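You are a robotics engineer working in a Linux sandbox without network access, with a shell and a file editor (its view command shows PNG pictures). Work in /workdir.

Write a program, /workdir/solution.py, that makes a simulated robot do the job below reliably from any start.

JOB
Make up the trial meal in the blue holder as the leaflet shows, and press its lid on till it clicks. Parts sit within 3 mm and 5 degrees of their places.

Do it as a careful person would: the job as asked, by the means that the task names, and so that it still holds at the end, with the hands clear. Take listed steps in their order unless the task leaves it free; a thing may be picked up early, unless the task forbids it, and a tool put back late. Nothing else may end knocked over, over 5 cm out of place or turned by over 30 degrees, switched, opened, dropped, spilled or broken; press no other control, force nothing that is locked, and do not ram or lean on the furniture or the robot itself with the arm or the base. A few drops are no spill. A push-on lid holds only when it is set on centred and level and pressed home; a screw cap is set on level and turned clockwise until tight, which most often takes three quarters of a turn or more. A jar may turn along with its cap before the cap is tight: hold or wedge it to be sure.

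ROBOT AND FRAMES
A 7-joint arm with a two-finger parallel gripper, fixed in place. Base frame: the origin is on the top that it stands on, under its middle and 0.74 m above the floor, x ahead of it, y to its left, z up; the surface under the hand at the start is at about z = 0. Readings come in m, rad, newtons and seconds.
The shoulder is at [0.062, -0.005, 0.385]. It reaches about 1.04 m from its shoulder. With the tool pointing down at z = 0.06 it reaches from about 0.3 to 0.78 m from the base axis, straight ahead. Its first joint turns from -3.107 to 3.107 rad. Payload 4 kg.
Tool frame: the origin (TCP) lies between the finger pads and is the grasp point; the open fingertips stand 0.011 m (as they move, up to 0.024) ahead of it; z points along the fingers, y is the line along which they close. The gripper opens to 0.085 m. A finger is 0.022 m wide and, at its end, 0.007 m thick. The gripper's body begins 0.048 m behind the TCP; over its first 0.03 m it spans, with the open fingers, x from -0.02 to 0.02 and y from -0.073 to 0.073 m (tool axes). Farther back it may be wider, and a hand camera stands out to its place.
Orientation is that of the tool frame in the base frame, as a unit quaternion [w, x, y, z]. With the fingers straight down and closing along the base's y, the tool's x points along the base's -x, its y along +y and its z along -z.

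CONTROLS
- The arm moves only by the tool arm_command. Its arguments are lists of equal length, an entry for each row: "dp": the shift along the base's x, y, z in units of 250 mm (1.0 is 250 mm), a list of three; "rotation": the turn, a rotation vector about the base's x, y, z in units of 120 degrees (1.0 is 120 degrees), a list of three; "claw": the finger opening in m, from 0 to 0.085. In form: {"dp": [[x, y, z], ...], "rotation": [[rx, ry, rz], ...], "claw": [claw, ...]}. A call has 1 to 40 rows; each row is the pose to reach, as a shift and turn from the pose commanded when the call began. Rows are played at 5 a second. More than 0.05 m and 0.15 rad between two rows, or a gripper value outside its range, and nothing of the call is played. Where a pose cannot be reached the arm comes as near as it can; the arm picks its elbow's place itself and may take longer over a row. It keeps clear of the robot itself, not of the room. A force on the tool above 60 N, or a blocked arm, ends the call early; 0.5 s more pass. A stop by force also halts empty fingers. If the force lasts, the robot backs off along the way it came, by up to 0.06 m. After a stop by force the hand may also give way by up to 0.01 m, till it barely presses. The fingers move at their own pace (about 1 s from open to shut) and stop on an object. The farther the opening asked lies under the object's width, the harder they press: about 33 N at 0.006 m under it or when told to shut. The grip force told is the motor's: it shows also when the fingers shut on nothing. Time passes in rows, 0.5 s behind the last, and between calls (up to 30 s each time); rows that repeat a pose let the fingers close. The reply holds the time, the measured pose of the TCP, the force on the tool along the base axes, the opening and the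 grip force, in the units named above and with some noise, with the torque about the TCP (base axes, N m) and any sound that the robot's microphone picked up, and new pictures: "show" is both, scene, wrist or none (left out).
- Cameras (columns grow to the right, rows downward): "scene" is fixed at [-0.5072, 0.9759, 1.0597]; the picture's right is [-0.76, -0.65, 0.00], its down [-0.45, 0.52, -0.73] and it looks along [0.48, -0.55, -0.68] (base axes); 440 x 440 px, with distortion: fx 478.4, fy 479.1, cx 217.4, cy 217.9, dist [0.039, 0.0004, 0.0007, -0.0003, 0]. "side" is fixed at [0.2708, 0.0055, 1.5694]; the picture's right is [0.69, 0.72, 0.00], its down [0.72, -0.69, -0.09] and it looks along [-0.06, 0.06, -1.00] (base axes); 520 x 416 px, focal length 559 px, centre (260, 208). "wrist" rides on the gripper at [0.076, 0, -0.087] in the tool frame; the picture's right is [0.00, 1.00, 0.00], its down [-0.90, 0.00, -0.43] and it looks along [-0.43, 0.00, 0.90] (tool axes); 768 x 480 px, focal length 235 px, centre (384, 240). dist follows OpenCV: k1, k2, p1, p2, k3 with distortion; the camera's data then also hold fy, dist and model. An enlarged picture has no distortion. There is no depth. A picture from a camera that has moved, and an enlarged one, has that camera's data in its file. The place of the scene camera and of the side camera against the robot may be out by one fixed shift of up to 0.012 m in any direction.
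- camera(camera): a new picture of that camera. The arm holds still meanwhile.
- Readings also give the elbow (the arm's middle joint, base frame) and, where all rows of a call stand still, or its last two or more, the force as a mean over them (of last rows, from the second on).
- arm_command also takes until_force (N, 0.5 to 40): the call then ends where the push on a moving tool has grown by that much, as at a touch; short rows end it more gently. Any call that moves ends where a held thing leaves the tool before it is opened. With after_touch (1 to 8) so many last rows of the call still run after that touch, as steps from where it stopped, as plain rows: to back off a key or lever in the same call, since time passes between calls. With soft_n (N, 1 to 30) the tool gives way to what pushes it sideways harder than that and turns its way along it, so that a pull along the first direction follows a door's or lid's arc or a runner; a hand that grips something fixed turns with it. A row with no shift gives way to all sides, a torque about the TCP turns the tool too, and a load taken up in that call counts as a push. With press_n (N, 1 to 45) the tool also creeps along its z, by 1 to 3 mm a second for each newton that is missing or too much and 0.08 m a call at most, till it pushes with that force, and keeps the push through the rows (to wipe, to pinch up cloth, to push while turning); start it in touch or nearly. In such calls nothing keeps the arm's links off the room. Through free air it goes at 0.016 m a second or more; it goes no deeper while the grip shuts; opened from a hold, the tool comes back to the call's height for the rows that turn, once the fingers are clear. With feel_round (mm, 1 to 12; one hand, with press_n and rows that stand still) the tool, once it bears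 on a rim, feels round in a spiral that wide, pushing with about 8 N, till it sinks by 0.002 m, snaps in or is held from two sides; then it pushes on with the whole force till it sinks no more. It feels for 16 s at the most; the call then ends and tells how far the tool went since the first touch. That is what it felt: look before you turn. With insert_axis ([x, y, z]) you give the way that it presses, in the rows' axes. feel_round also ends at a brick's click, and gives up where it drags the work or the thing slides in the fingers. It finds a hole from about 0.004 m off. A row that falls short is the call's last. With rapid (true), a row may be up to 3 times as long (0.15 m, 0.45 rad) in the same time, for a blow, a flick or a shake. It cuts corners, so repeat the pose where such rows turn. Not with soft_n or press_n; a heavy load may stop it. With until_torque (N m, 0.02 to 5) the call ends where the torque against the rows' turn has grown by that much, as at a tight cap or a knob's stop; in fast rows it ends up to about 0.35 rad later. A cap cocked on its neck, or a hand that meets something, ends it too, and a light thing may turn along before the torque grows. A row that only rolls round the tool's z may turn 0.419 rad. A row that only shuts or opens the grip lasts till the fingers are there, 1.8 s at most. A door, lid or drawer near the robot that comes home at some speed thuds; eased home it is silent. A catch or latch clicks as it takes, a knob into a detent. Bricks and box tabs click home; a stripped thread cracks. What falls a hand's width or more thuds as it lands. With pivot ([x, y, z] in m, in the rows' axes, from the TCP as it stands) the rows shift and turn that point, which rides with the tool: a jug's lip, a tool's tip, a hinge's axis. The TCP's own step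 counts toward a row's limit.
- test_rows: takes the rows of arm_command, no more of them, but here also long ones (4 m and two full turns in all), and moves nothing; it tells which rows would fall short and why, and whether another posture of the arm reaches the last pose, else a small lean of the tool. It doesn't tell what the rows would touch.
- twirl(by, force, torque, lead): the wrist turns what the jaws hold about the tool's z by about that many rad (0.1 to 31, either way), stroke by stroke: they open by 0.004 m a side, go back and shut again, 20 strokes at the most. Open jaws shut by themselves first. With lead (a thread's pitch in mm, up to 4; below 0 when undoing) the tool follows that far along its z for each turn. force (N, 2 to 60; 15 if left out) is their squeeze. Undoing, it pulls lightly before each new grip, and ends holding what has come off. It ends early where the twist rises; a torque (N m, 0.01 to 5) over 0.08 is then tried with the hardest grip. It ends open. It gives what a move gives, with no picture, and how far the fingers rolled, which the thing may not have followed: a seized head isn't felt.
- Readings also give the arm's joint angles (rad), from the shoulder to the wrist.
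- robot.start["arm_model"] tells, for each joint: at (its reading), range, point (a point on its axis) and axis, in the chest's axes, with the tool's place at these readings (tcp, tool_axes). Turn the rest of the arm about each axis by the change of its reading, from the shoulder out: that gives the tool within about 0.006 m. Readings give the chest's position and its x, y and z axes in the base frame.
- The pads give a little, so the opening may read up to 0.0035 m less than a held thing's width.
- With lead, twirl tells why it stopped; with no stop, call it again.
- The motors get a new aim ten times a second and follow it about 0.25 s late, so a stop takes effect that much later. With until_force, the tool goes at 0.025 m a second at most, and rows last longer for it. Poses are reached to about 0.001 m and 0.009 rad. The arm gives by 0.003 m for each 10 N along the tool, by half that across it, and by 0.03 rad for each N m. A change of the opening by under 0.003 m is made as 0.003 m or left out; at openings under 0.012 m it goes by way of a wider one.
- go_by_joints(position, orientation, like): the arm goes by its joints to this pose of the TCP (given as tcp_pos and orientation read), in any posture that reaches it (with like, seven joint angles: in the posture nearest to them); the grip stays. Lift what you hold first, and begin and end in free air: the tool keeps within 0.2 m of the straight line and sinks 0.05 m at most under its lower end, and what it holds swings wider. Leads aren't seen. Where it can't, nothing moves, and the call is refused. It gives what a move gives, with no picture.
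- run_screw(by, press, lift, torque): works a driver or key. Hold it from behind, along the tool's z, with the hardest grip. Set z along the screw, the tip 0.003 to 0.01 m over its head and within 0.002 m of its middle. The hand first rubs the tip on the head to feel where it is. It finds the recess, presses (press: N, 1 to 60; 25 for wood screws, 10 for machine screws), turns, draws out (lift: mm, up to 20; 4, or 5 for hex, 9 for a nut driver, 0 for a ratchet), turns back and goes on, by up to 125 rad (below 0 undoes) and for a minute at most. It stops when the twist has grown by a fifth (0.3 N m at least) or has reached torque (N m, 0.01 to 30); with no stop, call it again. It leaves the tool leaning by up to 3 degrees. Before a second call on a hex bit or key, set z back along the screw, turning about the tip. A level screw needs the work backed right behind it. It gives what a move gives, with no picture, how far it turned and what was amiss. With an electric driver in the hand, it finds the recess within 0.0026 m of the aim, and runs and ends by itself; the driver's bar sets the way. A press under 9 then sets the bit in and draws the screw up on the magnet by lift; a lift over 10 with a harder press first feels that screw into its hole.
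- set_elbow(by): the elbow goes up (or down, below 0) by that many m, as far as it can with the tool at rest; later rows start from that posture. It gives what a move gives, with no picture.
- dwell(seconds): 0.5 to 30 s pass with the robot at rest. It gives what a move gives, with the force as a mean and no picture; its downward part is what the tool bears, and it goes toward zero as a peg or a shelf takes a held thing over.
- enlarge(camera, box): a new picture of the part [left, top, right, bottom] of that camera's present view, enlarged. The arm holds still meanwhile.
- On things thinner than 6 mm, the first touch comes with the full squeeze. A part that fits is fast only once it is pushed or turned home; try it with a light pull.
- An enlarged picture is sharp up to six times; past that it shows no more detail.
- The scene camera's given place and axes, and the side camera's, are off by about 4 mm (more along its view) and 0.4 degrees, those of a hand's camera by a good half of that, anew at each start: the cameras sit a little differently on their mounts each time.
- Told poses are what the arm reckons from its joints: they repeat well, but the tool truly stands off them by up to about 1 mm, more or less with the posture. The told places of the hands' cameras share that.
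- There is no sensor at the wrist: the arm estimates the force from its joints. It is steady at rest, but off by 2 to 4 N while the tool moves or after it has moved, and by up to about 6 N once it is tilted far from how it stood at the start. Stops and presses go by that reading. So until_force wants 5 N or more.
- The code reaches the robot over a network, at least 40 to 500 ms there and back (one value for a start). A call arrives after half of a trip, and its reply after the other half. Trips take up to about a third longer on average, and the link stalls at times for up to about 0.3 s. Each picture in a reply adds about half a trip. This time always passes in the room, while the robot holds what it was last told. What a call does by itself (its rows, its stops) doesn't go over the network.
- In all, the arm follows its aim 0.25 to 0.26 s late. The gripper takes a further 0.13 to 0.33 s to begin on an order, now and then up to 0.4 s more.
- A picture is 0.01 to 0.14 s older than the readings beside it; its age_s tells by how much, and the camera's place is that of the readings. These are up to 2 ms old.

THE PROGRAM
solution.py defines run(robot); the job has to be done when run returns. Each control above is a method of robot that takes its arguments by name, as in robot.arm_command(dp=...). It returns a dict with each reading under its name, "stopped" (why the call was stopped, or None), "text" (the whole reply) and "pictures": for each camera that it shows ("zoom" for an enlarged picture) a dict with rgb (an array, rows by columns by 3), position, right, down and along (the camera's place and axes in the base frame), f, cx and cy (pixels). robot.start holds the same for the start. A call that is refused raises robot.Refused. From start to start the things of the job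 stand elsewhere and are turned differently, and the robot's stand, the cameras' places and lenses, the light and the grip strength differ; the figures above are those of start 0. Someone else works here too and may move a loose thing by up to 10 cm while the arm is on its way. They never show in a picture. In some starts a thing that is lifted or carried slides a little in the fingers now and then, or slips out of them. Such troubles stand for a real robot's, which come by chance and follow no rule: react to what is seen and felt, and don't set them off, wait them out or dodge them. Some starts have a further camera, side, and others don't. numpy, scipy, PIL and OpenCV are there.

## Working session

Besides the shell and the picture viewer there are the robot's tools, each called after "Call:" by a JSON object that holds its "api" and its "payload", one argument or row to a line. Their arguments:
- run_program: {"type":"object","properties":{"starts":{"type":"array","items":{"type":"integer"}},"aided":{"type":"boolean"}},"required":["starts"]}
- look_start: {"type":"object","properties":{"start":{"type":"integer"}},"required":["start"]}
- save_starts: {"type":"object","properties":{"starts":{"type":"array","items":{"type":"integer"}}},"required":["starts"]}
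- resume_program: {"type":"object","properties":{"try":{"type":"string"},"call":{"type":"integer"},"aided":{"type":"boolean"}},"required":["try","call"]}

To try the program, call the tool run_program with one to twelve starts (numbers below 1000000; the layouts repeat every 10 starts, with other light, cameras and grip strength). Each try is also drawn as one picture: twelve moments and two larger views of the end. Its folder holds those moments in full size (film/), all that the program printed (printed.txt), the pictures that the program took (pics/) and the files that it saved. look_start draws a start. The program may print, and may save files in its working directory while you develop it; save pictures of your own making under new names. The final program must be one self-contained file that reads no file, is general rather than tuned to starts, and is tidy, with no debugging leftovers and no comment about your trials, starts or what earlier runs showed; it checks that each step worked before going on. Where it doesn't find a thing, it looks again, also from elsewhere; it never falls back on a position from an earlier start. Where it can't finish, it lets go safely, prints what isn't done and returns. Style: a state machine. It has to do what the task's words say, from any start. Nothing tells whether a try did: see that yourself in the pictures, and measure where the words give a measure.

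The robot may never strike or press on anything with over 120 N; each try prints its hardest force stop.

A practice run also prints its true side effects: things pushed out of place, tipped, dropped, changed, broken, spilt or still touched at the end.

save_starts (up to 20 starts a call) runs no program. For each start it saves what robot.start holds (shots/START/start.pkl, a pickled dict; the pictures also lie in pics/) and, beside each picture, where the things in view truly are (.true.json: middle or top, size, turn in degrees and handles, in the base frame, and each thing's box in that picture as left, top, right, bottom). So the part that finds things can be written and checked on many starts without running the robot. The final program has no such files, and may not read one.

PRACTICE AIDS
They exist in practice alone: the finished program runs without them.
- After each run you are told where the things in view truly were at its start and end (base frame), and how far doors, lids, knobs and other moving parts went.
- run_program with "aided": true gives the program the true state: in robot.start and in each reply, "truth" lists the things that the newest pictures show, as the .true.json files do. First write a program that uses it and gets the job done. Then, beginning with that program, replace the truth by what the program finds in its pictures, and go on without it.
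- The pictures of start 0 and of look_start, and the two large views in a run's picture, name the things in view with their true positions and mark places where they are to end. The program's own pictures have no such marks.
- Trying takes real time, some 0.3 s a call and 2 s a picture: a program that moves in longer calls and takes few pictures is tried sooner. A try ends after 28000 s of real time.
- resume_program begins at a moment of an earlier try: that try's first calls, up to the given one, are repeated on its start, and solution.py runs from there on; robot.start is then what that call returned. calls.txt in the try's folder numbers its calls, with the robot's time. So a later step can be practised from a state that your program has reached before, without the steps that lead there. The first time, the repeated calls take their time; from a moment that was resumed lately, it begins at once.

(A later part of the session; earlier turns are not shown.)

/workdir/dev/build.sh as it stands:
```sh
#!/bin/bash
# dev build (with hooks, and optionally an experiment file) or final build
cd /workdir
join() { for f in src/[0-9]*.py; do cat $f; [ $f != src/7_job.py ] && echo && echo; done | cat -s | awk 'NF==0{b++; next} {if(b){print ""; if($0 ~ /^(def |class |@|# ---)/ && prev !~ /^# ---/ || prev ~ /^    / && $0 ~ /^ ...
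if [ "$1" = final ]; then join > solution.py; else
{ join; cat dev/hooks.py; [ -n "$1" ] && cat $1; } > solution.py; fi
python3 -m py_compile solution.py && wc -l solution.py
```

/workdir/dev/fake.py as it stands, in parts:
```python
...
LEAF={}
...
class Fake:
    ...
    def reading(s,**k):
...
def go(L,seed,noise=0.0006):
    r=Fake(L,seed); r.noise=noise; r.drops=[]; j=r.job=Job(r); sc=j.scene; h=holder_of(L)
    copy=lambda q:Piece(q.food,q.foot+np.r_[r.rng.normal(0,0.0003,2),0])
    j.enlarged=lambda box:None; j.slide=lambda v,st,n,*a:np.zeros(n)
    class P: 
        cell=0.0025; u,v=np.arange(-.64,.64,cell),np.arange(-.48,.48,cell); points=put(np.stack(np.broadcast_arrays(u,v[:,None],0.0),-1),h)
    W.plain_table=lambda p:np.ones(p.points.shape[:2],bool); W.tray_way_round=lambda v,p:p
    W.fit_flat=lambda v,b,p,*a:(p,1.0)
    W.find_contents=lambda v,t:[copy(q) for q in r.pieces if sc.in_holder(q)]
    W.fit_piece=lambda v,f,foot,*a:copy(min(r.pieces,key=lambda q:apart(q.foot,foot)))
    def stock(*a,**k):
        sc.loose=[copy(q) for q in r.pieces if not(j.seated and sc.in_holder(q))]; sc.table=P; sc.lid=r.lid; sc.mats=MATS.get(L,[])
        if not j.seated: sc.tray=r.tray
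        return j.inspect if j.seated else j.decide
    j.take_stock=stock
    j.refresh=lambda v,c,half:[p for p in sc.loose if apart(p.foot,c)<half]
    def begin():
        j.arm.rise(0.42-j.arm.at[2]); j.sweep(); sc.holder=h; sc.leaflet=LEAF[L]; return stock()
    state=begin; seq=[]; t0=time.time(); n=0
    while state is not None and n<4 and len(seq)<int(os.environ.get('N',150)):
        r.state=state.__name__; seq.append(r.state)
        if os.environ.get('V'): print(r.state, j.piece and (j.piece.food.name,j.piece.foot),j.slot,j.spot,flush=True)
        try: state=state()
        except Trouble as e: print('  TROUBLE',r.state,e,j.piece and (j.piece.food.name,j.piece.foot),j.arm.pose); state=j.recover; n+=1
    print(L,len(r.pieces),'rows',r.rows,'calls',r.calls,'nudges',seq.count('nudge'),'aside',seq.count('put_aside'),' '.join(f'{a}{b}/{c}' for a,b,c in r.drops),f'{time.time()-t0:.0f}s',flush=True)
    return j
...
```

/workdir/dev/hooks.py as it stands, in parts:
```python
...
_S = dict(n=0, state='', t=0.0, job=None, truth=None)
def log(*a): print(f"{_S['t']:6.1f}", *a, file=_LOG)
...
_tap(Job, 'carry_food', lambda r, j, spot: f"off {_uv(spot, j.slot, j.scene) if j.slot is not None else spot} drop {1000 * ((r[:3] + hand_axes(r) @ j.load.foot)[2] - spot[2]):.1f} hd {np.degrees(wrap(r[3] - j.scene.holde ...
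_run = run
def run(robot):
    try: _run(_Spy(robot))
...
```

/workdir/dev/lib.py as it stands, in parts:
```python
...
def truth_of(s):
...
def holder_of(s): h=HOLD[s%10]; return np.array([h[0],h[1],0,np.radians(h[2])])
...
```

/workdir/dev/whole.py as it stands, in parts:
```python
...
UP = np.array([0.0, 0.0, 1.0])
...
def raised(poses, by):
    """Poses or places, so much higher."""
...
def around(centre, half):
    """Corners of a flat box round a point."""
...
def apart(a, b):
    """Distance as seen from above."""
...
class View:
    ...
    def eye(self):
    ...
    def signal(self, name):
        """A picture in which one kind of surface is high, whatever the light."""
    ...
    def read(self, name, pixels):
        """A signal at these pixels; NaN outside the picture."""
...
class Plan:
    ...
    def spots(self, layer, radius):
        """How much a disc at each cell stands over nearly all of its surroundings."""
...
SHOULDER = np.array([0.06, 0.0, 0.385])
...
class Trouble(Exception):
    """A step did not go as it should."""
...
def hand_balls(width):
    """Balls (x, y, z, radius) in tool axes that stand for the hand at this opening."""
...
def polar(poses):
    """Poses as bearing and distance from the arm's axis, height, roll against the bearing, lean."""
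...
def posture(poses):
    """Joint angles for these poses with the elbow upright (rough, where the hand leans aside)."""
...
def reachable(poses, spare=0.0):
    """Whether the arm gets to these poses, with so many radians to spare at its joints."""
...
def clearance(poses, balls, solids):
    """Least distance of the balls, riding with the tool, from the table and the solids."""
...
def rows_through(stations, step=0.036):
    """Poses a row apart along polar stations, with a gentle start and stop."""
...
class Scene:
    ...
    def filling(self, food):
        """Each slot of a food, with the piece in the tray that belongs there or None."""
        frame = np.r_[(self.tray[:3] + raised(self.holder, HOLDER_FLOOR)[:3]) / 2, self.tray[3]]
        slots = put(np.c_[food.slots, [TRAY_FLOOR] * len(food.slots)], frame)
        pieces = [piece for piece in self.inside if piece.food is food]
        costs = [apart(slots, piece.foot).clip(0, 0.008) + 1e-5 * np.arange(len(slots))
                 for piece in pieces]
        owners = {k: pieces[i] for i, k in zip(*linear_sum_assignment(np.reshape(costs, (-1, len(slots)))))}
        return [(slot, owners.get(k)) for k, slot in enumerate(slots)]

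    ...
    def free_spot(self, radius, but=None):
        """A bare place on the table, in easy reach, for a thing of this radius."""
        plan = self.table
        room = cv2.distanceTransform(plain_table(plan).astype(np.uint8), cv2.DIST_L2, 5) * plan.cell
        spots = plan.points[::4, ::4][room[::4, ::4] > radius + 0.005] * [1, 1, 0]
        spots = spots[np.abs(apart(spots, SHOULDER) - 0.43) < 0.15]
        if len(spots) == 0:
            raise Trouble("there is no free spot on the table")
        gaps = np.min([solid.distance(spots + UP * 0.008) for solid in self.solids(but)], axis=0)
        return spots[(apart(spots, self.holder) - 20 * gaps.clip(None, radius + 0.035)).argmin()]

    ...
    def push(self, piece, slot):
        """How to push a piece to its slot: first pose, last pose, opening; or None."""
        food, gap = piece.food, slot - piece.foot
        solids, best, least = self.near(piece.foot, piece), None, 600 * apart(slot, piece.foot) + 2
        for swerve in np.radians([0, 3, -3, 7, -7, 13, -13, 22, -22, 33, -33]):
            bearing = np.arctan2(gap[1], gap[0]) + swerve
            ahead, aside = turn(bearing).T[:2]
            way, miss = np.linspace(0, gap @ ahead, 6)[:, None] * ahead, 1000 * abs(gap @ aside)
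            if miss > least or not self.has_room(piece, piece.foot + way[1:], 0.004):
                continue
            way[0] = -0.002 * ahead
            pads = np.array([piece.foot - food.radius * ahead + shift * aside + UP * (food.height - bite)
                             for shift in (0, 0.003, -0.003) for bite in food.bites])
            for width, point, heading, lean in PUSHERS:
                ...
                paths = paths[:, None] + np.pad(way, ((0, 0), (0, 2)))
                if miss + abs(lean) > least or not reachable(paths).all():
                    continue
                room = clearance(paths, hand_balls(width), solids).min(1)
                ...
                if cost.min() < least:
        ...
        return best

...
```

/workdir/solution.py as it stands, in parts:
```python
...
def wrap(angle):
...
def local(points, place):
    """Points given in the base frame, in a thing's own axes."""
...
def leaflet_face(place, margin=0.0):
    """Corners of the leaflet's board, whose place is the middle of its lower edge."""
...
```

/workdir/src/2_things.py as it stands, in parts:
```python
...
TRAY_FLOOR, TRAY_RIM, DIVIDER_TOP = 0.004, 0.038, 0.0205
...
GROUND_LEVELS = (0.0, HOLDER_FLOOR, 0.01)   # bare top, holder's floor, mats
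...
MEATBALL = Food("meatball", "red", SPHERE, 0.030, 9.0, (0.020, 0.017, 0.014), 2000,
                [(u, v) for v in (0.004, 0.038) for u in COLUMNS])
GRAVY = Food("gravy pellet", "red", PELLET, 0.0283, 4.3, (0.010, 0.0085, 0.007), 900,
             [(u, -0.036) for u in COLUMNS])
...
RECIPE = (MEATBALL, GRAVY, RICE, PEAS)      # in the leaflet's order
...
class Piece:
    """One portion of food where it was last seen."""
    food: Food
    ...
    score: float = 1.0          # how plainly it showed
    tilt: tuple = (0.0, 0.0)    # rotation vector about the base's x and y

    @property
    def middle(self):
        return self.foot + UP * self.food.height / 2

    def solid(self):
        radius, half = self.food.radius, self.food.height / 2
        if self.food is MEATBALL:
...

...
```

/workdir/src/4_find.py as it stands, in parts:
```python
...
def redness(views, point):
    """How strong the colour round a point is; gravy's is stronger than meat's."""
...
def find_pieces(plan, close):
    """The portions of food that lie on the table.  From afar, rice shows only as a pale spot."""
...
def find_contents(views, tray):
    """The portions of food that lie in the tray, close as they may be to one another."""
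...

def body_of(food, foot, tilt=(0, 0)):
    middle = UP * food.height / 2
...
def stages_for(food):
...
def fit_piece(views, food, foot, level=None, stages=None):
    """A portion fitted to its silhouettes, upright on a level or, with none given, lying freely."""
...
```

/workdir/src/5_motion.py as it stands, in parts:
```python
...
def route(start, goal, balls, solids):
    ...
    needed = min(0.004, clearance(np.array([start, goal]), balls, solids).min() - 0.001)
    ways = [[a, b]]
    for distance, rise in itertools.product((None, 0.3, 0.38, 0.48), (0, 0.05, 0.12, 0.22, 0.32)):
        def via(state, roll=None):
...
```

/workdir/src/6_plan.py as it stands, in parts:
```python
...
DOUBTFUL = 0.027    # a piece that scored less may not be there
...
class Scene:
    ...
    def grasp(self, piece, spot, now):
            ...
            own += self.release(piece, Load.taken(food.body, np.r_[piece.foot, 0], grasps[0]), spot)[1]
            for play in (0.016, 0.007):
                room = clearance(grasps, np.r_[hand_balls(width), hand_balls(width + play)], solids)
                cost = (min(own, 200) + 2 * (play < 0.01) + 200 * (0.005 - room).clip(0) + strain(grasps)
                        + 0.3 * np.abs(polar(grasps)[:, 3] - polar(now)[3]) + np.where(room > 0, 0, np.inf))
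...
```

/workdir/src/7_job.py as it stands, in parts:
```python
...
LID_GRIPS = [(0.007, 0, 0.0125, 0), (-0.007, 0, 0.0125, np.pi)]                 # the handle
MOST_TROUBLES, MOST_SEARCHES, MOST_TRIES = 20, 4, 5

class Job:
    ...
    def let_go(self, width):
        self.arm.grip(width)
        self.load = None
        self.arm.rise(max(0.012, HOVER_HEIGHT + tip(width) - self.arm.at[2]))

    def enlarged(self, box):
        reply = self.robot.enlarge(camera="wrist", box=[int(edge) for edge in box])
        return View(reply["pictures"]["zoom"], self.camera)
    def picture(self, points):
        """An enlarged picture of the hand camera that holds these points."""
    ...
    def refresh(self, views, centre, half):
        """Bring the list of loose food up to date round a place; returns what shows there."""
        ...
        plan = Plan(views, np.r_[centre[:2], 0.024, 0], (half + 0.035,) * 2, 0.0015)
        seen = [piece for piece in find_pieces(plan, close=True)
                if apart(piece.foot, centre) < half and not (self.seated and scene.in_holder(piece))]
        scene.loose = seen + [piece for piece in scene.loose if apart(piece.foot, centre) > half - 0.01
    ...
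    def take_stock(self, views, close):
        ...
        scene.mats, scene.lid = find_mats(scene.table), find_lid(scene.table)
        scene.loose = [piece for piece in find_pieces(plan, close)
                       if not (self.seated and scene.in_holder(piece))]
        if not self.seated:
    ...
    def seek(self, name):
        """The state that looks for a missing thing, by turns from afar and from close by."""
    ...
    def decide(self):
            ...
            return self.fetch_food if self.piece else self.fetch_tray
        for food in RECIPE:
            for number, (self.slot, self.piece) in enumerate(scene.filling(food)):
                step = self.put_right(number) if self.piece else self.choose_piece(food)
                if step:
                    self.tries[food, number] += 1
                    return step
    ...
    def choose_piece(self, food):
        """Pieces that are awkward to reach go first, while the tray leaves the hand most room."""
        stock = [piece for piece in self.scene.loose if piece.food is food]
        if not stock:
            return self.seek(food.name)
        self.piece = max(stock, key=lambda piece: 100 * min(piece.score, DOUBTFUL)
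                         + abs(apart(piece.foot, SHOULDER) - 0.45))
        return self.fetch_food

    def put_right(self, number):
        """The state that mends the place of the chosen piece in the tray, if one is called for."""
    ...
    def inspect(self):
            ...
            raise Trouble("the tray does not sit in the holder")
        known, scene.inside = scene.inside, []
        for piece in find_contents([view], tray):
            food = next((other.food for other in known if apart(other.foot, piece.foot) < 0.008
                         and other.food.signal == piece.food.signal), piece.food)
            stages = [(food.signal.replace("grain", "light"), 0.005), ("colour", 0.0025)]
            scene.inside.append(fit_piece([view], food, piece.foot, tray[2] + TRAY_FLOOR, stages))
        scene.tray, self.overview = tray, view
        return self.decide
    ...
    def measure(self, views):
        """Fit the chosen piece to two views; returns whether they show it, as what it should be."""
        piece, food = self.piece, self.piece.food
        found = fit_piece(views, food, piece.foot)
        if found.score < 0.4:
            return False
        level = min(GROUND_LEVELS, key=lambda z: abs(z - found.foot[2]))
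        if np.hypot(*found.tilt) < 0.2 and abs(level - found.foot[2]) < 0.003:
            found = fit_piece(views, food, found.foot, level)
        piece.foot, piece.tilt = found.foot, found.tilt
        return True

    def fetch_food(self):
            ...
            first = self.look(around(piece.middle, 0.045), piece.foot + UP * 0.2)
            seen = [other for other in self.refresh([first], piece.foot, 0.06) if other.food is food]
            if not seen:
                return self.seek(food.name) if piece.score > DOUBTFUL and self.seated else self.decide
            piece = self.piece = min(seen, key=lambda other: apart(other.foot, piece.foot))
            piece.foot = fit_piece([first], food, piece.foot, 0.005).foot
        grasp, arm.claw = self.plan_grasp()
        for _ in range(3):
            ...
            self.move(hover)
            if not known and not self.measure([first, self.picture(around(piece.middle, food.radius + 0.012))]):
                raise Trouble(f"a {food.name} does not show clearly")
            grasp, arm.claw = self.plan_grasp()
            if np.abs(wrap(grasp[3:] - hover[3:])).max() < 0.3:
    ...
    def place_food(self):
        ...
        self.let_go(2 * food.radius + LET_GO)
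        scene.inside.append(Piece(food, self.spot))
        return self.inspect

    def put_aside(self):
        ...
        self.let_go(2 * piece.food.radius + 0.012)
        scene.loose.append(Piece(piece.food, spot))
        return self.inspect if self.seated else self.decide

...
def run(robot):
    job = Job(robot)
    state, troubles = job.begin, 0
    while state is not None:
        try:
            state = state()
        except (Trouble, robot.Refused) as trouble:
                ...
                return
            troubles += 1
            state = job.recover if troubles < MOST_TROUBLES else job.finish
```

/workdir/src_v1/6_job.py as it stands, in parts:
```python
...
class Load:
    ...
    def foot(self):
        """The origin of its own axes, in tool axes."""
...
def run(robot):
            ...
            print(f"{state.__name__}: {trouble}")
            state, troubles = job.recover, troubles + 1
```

```bash
cd /workdir; cat > dev/d1.py <<'E'
from fake import *
import whole as W
old=W.route
def r2(a,b,balls,solids):
    r=old(a,b,balls,solids)
    if r is None:
        print('NO ROUTE',a,b,'reach',reachable(np.array([a,b])),posture(np.array([a,b])),'clear',clearance(np.array([a,b]),balls,solids))
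        rows=rows_through([polar(a),polar(b)],0.015); print(reachable(rows)*1,clearance(rows,balls,solids))
    return r
W.route=r2
go(int(sys.argv[1]),0)
E
python3 - <<'E'
s=open('/workdir/src/6_plan.py').read()
s=s.replace("costs = [apart(slots, piece.foot).clip(0, 0.008)","costs = [apart(slots, piece.foot).clip(0, 0.005)")
s=s.replace("""        spots = spots[np.abs(apart(spots, SHOULDER) - 0.43) < 0.15]
""","""        spots = spots[(np.abs(apart(spots, SHOULDER) - 0.43) < 0.15) & (apart(spots, self.holder) > 0.13)]
""")
s=s.replace("""                if miss + abs(lean) > least or not reachable(paths).all():
""","""                if miss + abs(lean) > least or not reachable(np.r_[paths, raised(paths, 0.045)]).all():
""")
open('/workdir/src/6_plan.py','w').write(s)
E
(timeout 250 python3 dev/d1.py 5 > v/f5.txt 2>&1 &) ; timeout 250 python3 dev/d1.py 1; sleep 10; head -n 14 v/f5.txt
```

```text
The meal is made up and its lid is on.
1 14 rows 1983 calls 243 nudges 5 aside 0 m4/-6 m3/4 m3/0 m1/0 m3/0 m13/0 g1/4 g9/12 g9/0 r3/8 r3/8 p1/20 p1/20 p12/12 35s
NO ROUTE [ 0.277 -0.334  0.113 -1.047  0.   ] [ 0.315 -0.4    0.091 -1.571  0.07 ] reach [ True  True] [[-0.994  0.692 -0.     2.025 -0.     0.424 -0.053]
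 [-1.027  0.856 -0.     1.694 -0.     0.652 -0.544]] clear [ 0.021 -0.002]
[1 1 1 1 1 1 1 1] [ 0.016  0.007 -0.003 -0.018 -0.019 -0.013 -0.006 -0.002]
  TROUBLE fetch_food there is no free way for the hand ('pea portion', array([ 0.315, -0.399,  0.   ])) [ 0.277 -0.334  0.113 -1.047  0.   ]
NO ROUTE [ 0.277 -0.334  0.113 -1.047  0.   ] [ 0.315 -0.401  0.091 -1.571  0.07 ] reach [ True  True] [[-0.995  0.693 -0.     2.024 -0.     0.425 -0.052]
 [-1.028  0.856 -0.     1.693 -0.     0.652 -0.543]] clear [ 0.028 -0.002]
[1 1 1 1 1 1 1 1] [ 0.024  0.016  0.004 -0.003 -0.009 -0.009 -0.006 -0.002]
  TROUBLE fetch_food there is no free way for the hand ('pea portion', array([ 0.315, -0.399,  0.   ])) [ 0.277 -0.334  0.113 -1.047  0.   ]
NO ROUTE [ 0.277 -0.334  0.113 -1.047  0.   ] [ 0.315 -0.4    0.091 -1.571  0.07 ] reach [ True  True] [[-0.995  0.692 -0.     2.024 -0.     0.425 -0.053]
 [-1.028  0.856 -0.     1.694 -0.     0.651 -0.543]] clear [ 0.028 -0.002]
[1 1 1 1 1 1 1 1] [ 0.024  0.016  0.004 -0.003 -0.009 -0.01  -0.006 -0.002]
  TROUBLE fetch_food there is no free way for the hand ('pea portion', array([ 0.315, -0.399,  0.   ])) [ 0.277 -0.334  0.113 -1.047  0.   ]
NO ROUTE [ 0.277 -0.333  0.113 -1.047  0.   ] [ 0.315 -0.401  0.091 -1.571  0.07 ] reach [ True  True] [[-0.993  0.692 -0.     2.026 -0.     0.424 -0.054]
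 [-1.028  0.856 -0.     1.694 -0.     0.652 -0.543]] clear [ 0.028 -0.002]
```

```bash
cd /workdir; python3 - <<'E'
def sub(f,a,b):
    s=open(f).read(); assert s.count(a)==1,(f,a,s.count(a)); open(f,'w').write(s.replace(a,b))
P='src/6_plan.py'; J='src/7_job.py'; T='src/2_things.py'; F='src/4_find.py'
sub(P,"""            for play in (0.016, 0.007):
                room = clearance(grasps, np.r_[hand_balls(width), hand_balls(width + play)], solids)
""","""            above = clearance(raised(grasps, 0.055), hand_balls(width + 0.016), solids)
            for play in (0.016, 0.007):
                room = clearance(grasps, np.r_[hand_balls(width), hand_balls(width + play)], solids)
                room = np.minimum(room, above)
""")
sub(T,"""    tilt: tuple = (0.0, 0.0)    # rotation vector about the base's x and y
""","""    tilt: tuple = (0.0, 0.0)    # rotation vector about the base's x and y
    sure: bool = False          # whether its shape has told which food it is
    failures: int = 0           # how often it could not be taken
""")
sub(F,"""def body_of(""","""def recognise(pieces, known):
    \"\"\"The pieces, with what is known of those that lay in the same places before.\"\"\"
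    for piece, old in itertools.product(pieces, known):
        if apart(old.foot, piece.foot) < 0.012 and old.food.signal == piece.food.signal:
            piece.food, piece.sure, piece.failures = old.food, old.sure, old.failures
    return pieces


def body_of(""")
s=open(F).read()
s=s.rstrip('\n')+'''


def red_food(views, foot):
    """Whether a red portion has the shape of a meatball or of a gravy pellet."""
    ball, pellet = (fit_piece(views, food, foot, stages=stages_for(food)[:2]).score
                    for food in (MEATBALL, GRAVY))
    return MEATBALL if ball > pellet - 0.06 else GRAVY

'''
open(F,'w').write(s)
sub(J,"""        seen = [piece for piece in find_pieces(plan, close=True)
""","""        seen = [piece for piece in recognise(find_pieces(plan, close=True), scene.loose)
""")
sub(J,"""        scene.loose = [piece for piece in find_pieces(plan, close)
""","""        scene.loose = [piece for piece in recognise(find_pieces(plan, close), scene.loose)
""")
sub(J,"""        for food in RECIPE:
            for number, (self.slot, self.piece) in enumerate(scene.filling(food)):
                step = self.put_right(number) if self.piece else self.choose_piece(food)
""","""        for food in RECIPE:
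            filling = sorted(enumerate(scene.filling(food)), key=lambda item: item[1][1] is None)
            for number, (self.slot, self.piece) in filling:
                step = self.put_right(number) if self.piece else self.choose_piece(food)
""")
sub(J,"""        stock = [piece for piece in self.scene.loose if piece.food is food]
        if not stock:
            return self.seek(food.name)
        self.piece = max(stock, key=lambda piece: 100 * min(piece.score, DOUBTFUL)
                         + abs(apart(piece.foot, SHOULDER) - 0.45))
        return self.fetch_food
""","""        stock = [piece for piece in self.scene.loose if piece.may_be(food)]
        if not stock:
            return self.seek(food.name)
        self.piece = max(stock, key=lambda piece: (piece.food is food) - piece.failures
                         + 100 * min(piece.score, DOUBTFUL) + abs(apart(piece.foot, SHOULDER) - 0.45))
        self.piece.food = food
        return self.fetch_food
""")
sub(T,"""    def solid(self):
""","""    def may_be(self, food):
        return self.food is food or self.food.signal == food.signal and not self.sure

    def solid(self):
""")
sub(J,"""        known, scene.inside = scene.inside, []
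        for piece in find_contents([view], tray):
            food = next((other.food for other in known if apart(other.foot, piece.foot) < 0.008
                         and other.food.signal == piece.food.signal), piece.food)
            stages = [(food.signal.replace("grain", "light"), 0.005), ("colour", 0.0025)]
            scene.inside.append(fit_piece([view], food, piece.foot, tray[2] + TRAY_FLOOR, stages))
""","""        scene.inside = recognise(find_contents([view], tray), scene.inside)
        for piece in scene.inside:
            stages = [(piece.food.signal.replace("grain", "light"), 0.005), ("colour", 0.0025)]
            found = fit_piece([view], piece.food, piece.foot, tray[2] + TRAY_FLOOR, stages)
            piece.foot, piece.score = found.foot, found.score
""")
sub(J,"""        \"\"\"Fit the chosen piece to two views; returns whether they show it, as what it should be.\"\"\"
        piece, food = self.piece, self.piece.food
        found = fit_piece(views, food, piece.foot)
        if found.score < 0.4:
            return False
        level = min(GROUND_LEVELS, key=lambda z: abs(z - found.foot[2]))
        if np.hypot(*found.tilt) < 0.2 and abs(level - found.foot[2]) < 0.003:
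            found = fit_piece(views, food, found.foot, level)
        piece.foot, piece.tilt = found.foot, found.tilt
        return True
""","""        \"\"\"Find from two views what the chosen piece is, and just how it lies.\"\"\"
        piece = self.piece
        if piece.food.signal == "red" and not piece.sure:
            piece.food = red_food(views, piece.foot)
        found = fit_piece(views, piece.food, piece.foot)
        if found.score < 0.4:
            raise Trouble(f"a {piece.food.name} does not show clearly")
        level = min(GROUND_LEVELS, key=lambda z: abs(z - found.foot[2]))
        if np.hypot(*found.tilt) < 0.2 and abs(level - found.foot[2]) < 0.003:
            found = fit_piece(views, piece.food, found.foot, level)
        piece.foot, piece.tilt, piece.sure = found.foot, found.tilt, True
""")
sub(J,"""            seen = [other for other in self.refresh([first], piece.foot, 0.06) if other.food is food]
""","""            seen = [other for other in self.refresh([first], piece.foot, 0.06) if other.may_be(food)]
""")
sub(J,"""            piece.foot = fit_piece([first], food, piece.foot, 0.005).foot
""","""            piece.food, piece.foot = food, fit_piece([first], food, piece.foot, 0.005).foot
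""")
sub(J,"""            if not known and not self.measure([first, self.picture(around(piece.middle, food.radius + 0.012))]):
                raise Trouble(f"a {food.name} does not show clearly")
""","""            if not known:
                self.measure([first, self.picture(around(piece.middle, food.radius + 0.012))])
            if piece.food is not food:
                return self.decide
""")
sub(J,"""        scene.inside.append(Piece(food, self.spot))
""","""        scene.inside.append(Piece(food, self.spot, sure=True))
""")
sub(J,"""        scene.loose.append(Piece(piece.food, spot))
""","""        scene.loose.append(Piece(piece.food, spot, sure=True))
""")
sub(J,"""        self.load = None
        if arm.reading["grip_force"] > 1:
""","""        self.load = None
        if self.piece:
            self.piece.failures += 1
        if arm.reading["grip_force"] > 1:
""")
sub(J,"""    state, troubles = job.begin, 0
    while state is not None:
        try:
""","""    state, troubles, steps = job.begin, 0, 0
    while state is not None:
        steps += 1
        if troubles >= MOST_TROUBLES or steps > MOST_STEPS:
            state = job.finish
        try:
""")
sub(J,"""            troubles += 1
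            state = job.recover if troubles < MOST_TROUBLES else job.finish
""","""            state, troubles = job.recover, troubles + 1
""")
sub(J,"MOST_TROUBLES, MOST_SEARCHES, MOST_TRIES = 20, 4, 5","MOST_STEPS, MOST_TROUBLES, MOST_SEARCHES, MOST_TRIES = 400, 20, 4, 5")
s=open('dev/hooks.py').read()
s=s.replace("_run = run\n","""_rf = red_food
def red_food(views, foot):
    r = _rf(views, foot)
    T = [t for t in (_S['truth'] or []) if 'meatball' in t['name'] or 'gravy' in t['name']]
    log('   red_food', r.name, 'truth', T and min(T, key=lambda t: apart(t['centre'], foot))['name'], 'scores', [round(float(fit_piece(views, f, foot, stages=stages_for(f)[:2]).score), 2) for f in (MEATBALL, GRAVY)], 'redness', round(float(redness(views, foot + UP * 0.016)), 3))
    return r
_run = run
""")
open('dev/hooks.py','w').write(s)
s=open('dev/fake.py').read()
s=s.replace("W.tray_way_round=lambda v,p:p","W.tray_way_round=lambda v,p:p; W.red_food=lambda v,foot:min(r.pieces,key=lambda q:apart(q.foot,foot)).food")
open('dev/fake.py','w').write(s)
E
dev/build.sh; (timeout 250 python3 dev/d1.py 5 > v/f5.txt 2>&1 &) ; timeout 250 python3 dev/d1.py 3; sleep 15; head -n 14 v/f5.txt
```

```text
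1728 solution.py
The meal is made up and its lid is on.
3 14 rows 2022 calls 253 nudges 5 aside 1 p1/0 m4/-6 m3/4 m3/0 m1/0 m3/0 m13/0 g1/8 g7/0 g9/0 r4/12 r3/8 p1/16 p1/16 p13/16 55s
NO ROUTE [ 0.277 -0.334  0.113 -1.047  0.   ] [ 0.315 -0.4    0.091 -1.833  0.07 ] reach [ True  True] [[-0.994  0.692 -0.     2.025 -0.     0.424 -0.053]
 [-1.037  0.851 -0.     1.708 -0.     0.632 -0.796]] clear [0.021 0.01 ]
[1 1 1 1 1 1 1 1 1] [ 0.016  0.007 -0.001 -0.016 -0.017 -0.011 -0.002  0.005  0.01 ]
  TROUBLE fetch_food there is no free way for the hand ('pea portion', array([ 0.315, -0.399,  0.   ])) [ 0.277 -0.334  0.113 -1.047  0.   ]
The meal is made up and its lid is on.
5 14 rows 2125 calls 255 nudges 5 aside 0 m7/-18 m2/16 m3/-6 m0/-6 m2/0 m11/0 g0/8 g7/0 g9/0 r2/8 r2/0 p0/8 p1/4 p11/4 62s
```

```bash
cd /workdir; cat > dev/d2.py <<'E'
from fake import *
for k in sorted(LEAF): print(k,LEAF[k],local(LEAF[k][:3],holder_of(k)),np.degrees(wrap(LEAF[k][3]-holder_of(k)[3])))
print(leaflet_face(LEAF[5]))
for t in truth_of(5): print(t['name'],t['centre'],t.get('yaw'),t.get('size'))
E
python3 dev/d2.py; wc -l src/*.py | tail -1; sed -n 1,30p solution.py
```

```text
0 [0.481 0.187 0.    4.852] [0.013 0.241 0.   ] 8.00000000000001
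1 [ 0.481 -0.17   0.     4.032] [-0.019  0.22   0.   ] 6.000000000000034
2 [0.476 0.198 0.    4.59 ] [0.002 0.236 0.   ] -6.999999999999972
3 [0.487 0.28  0.    4.52 ] [-0.08   0.247  0.   ] -10.999999999999927
4 [0.472 0.161 0.    4.8  ] [-0.011  0.232  0.   ] 5.04515838623046
5 [ 0.497 -0.174  0.     3.735] [0.072 0.234 0.   ] -11.000000000000028
6 [ 0.497 -0.163  0.     3.84 ] [0.064 0.227 0.   ] -4.999992370605421
7 [ 0.478 -0.168  0.     4.024] [-0.019  0.217  0.   ] 5.5562515258789364
8 [0.465 0.196 0.    4.608] [-0.046  0.225  0.   ] -6.000000000000034
9 [ 0.584 -0.085  0.     3.84 ] [-0.053  0.233  0.   ] -4.999999999999995
[[ 0.671 -0.057  0.   ]
 [ 0.755 -0.181  0.26 ]
 [ 0.323 -0.291  0.   ]
 [ 0.407 -0.416  0.26 ]]
four-part tray [0.493, 0.236, 0.019] 137.0 [0.214, 0.126, 0.038]
frozen meatball [0.761, 0.24, 0.025] 92.0 [0.031, 0.029, 0.03]
frozen meatball [0.656, 0.497, 0.015] 178.0 [0.031, 0.029, 0.03]
frozen meatball [0.665, 0.032, 0.015] 150.0 [0.031, 0.029, 0.03]
frozen meatball [0.738, 0.437, 0.015] -96.0 [0.031, 0.029, 0.03]
frozen meatball [0.772, 0.148, 0.014] 38.0 [0.031, 0.029, 0.03]
frozen meatball [0.468, 0.501, 0.015] -179.0 [0.031, 0.029, 0.03]
gravy pellet [0.114, -0.439, 0.01] 74.0 [0.03, 0.03, 0.019]
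gravy pellet [0.07, -0.247, 0.02] -65.0 [0.03, 0.03, 0.019]
gravy pellet [0.092, -0.304, 0.02] 136.0 [0.03, 0.03, 0.019]
rice portion [0.244, -0.448, 0.012] 53.0 [0.047, 0.047, 0.024]
rice portion [0.112, -0.203, 0.022] -42.0 [0.047, 0.047, 0.024]
pea portion [0.411, -0.149, 0.011] -42.0 [0.033, 0.032, 0.022]
pea portion [-0.054, -0.225, 0.011] 72.0 [0.033, 0.032, 0.022]
pea portion [0.315, -0.399, 0.011] 86.0 [0.033, 0.032, 0.022]
clear lid [0.264, -0.168, 0.013] -46.0 [0.221, 0.133, 0.025]
 1647 total
"""Make up the trial meal in the blue holder and press its lid on.

All lengths are in metres.  A pose of the hand is [x, y, z, heading, lean]: the heading points
from the fingers to the hand camera, and a positive lean tips the wrist that way.  A flat thing
has a place [x, y, z, yaw]; the tray's own axes are u (to the right, facing the leaflet) and v
(towards the leaflet).
"""
import itertools
from collections import Counter
from contextlib import suppress
from dataclasses import dataclass, field, replace

import cv2
import numpy as np
from scipy import ndimage
from scipy.optimize import linear_sum_assignment
from scipy.spatial.transform import Rotation

UP = np.array([0.0, 0.0, 1.0])


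# ---------------------------------------------------------------------------------- geometry

def wrap(angle):
    return (angle + np.pi) % (2 * np.pi) - np.pi


def turn(angle):
    return Rotation.from_rotvec(angle * UP).as_matrix()
```

View /workdir/shots/5/pics/000_scene.png

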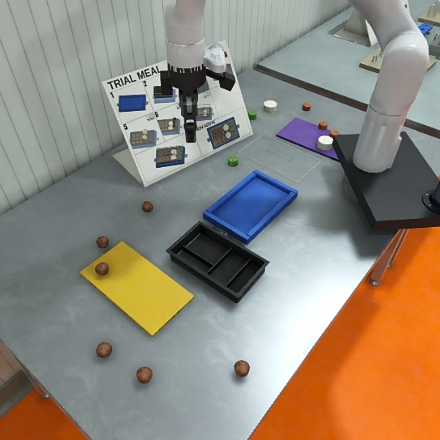

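```bash
cd /workdir; python3 - <<'E'
def sub(f,a,b):
    s=open(f).read(); assert s.count(a)==1,(f,a,s.count(a)); open(f,'w').write(s.replace(a,b))
sub('src/5_motion.py',"""    ways = [[a, b]]
""","""    ways = [[a, b]] + [[a, a + swing, b + swing, b]
                       for swing in np.outer([-0.25, -0.12, 0.12, 0.25], np.eye(5)[0])]
""")
E
dev/build.sh
```

```text
1729 solution.py
```

Call:
{"api": "run_program", "payload": {
  "starts": [40,41],
  "aided": true
}}

```text
start 40: the program ran to its end; ended at 1187 s after 639 calls; force stops 0; side effects: none; picture: runs/016_start40/film.png
truly, at the start (base frame, m): four-part tray middle [0.199, 0.423, 0.019], turned 1.0 degrees; frozen meatball middle [0.106, 0.678, 0.025], turned 57.0 degrees; frozen meatball middle [0.127, 0.619, 0.025], turned 115.0 degrees; frozen meatball middle [0.354, 0.442, 0.015], turned -57.0 degrees; frozen meatball middle [0.418, 0.423, 0.015], turned 11.0 degrees; frozen meatball middle [0.011, 0.453, 0.015], turned 4.0 degrees; frozen meatball middle [0.509, 0.543, 0.015], turned -48.0 degrees; gravy pellet middle [0.472, -0.136, 0.01], turned -159.0 degrees; gravy pellet middle [0.43, -0.189, 0.01], turned 180.0 degrees; gravy pellet middle [0.313, -0.138, 0.02], turned 14.0 degrees; rice portion middle [0.341, -0.268, 0.02], turned -29.0 degrees; rice portion middle [0.057, -0.2, 0.012], turned -4.0 degrees; pea portion middle [0.173, -0.313, 0.011], turned 148.0 degrees; pea portion middle [0.455, -0.242, 0.011], turned -39.0 degrees; pea portion middle [0.222, -0.198, 0.021], turned 121.0 degrees; clear lid middle [0.3, -0.02, 0.013], turned 0.0 degrees
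truly, at the end (base frame, m): four-part tray middle [0.24, 0.199, 0.027], turned -90.0 degrees; frozen meatball middle [0.243, 0.214, 0.027], turned 9.0 degrees; frozen meatball middle [0.244, 0.247, 0.027], turned 86.0 degrees; frozen meatball middle [0.277, 0.215, 0.027], turned -114.0 degrees; frozen meatball middle [0.278, 0.281, 0.027], turned -37.0 degrees; frozen meatball middle [0.277, 0.247, 0.027], turned -84.0 degrees; frozen meatball middle [0.244, 0.28, 0.027], turned -4.0 degrees; gravy pellet middle [0.204, 0.247, 0.021], turned -144.0 degrees; gravy pellet middle [0.204, 0.214, 0.021], turned -136.0 degrees; gravy pellet middle [0.204, 0.28, 0.021], turned 42.0 degrees; rice portion middle [0.266, 0.167, 0.024], turned 15.0 degrees; rice portion middle [0.211, 0.168, 0.024], turned 85.0 degrees; pea portion middle [0.277, 0.119, 0.023], turned -39.0 degrees; pea portion middle [0.237, 0.119, 0.023], turned 68.0 degrees; pea portion middle [0.202, 0.119, 0.023], turned -113.0 degrees; clear lid middle [0.24, 0.199, 0.052], turned 90.0 degrees
fetch_food: stopped in row 3: the held thing left the tool; the commanded pose is now the measured one
looking for the rice portion
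fetch_food: stopped in row 3: the held thing left the tool; the commanded pose is now the measured one
fetch_food: the fingers did not shut on a rice portion
fetch_food: stopped in row 3: the held thing left the tool; the commanded pose is now the measured one
The meal is made up and its lid is on.

start 41: the program ran to its end; ended at 1618 s after 803 calls; force stops 0; side effects: none; picture: runs/016_start41/film.png
truly, at the start (base frame, m): four-part tray middle [0.499, 0.113, 0.019], turned 131.0 degrees; frozen meatball middle [0.518, 0.391, 0.015], turned 164.0 degrees; frozen meatball middle [0.632, 0.415, 0.015], turned -58.0 degrees; frozen meatball middle [0.436, -0.095, 0.015], turned 149.0 degrees; frozen meatball middle [0.345, 0.327, 0.015], turned -50.0 degrees; frozen meatball middle [0.655, 0.18, 0.025], turned -169.0 degrees; frozen meatball middle [0.738, 0.276, 0.015], turned 110.0 degrees; gravy pellet middle [0.222, -0.364, 0.01], turned -102.0 degrees; gravy pellet middle [-0.03, -0.325, 0.02], turned 156.0 degrees; gravy pellet middle [0.078, -0.385, 0.02], turned -144.0 degrees; rice portion middle [0.088, -0.509, 0.012], turned -91.0 degrees; rice portion middle [0.014, -0.243, 0.022], turned -68.0 degrees; pea portion middle [0.162, -0.474, 0.011], turned -19.0 degrees; pea portion middle [-0.121, -0.205, 0.011], turned -177.0 degrees; pea portion middle [-0.096, -0.3, 0.011], turned -17.0 degrees; clear lid middle [0.162, -0.205, 0.013], turned -45.0 degrees
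truly, at the end (base frame, m): four-part tray middle [0.31, -0.028, 0.027], turned -135.0 degrees; frozen meatball middle [0.393, 0.004, 0.027], turned 96.0 degrees; frozen meatball middle [0.324, -0.021, 0.027], turned -160.0 degrees; frozen meatball middle [0.348, -0.045, 0.027], turned 119.0 degrees; frozen meatball middle [0.373, -0.021, 0.027], turned -143.0 degrees; frozen meatball middle [0.347, 0.004, 0.027], turned -165.0 degrees; frozen meatball middle [0.37, 0.026, 0.027], turned 120.0 degrees; gravy pellet middle [0.32, 0.029, 0.021], turned -72.0 degrees; gravy pellet middle [0.342, 0.054, 0.021], turned -123.0 degrees; gravy pellet middle [0.297, 0.007, 0.021], turned -84.0 degrees; rice portion middle [0.308, -0.072, 0.024], turned -60.0 degrees; rice portion middle [0.27, -0.033, 0.024], turned -14.0 degrees; pea portion middle [0.255, -0.084, 0.023], turned 81.0 degrees; pea portion middle [0.228, -0.059, 0.023], turned -8.0 degrees; pea portion middle [0.28, -0.11, 0.023], turned 146.0 degrees; clear lid middle [0.31, -0.028, 0.052], turned 45.0 degrees
fetch_food: there is no room for the fingers at a meatball
fetch_food: there is no room for the fingers at a meatball
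fetch_food: there is no room for the fingers at a meatball
fetch_food: there is no room for the fingers at a meatball
fetch_food: there is no room for the fingers at a meatball
fetch_food: stopped in row 5: the held thing left the tool; the commanded pose is now the measured one
fetch_food: stopped in row 6: the held thing left the tool; the commanded pose is now the measured one
press_lid: the lid does not click
Not done: a meatball lies 3.4 mm off its place
```

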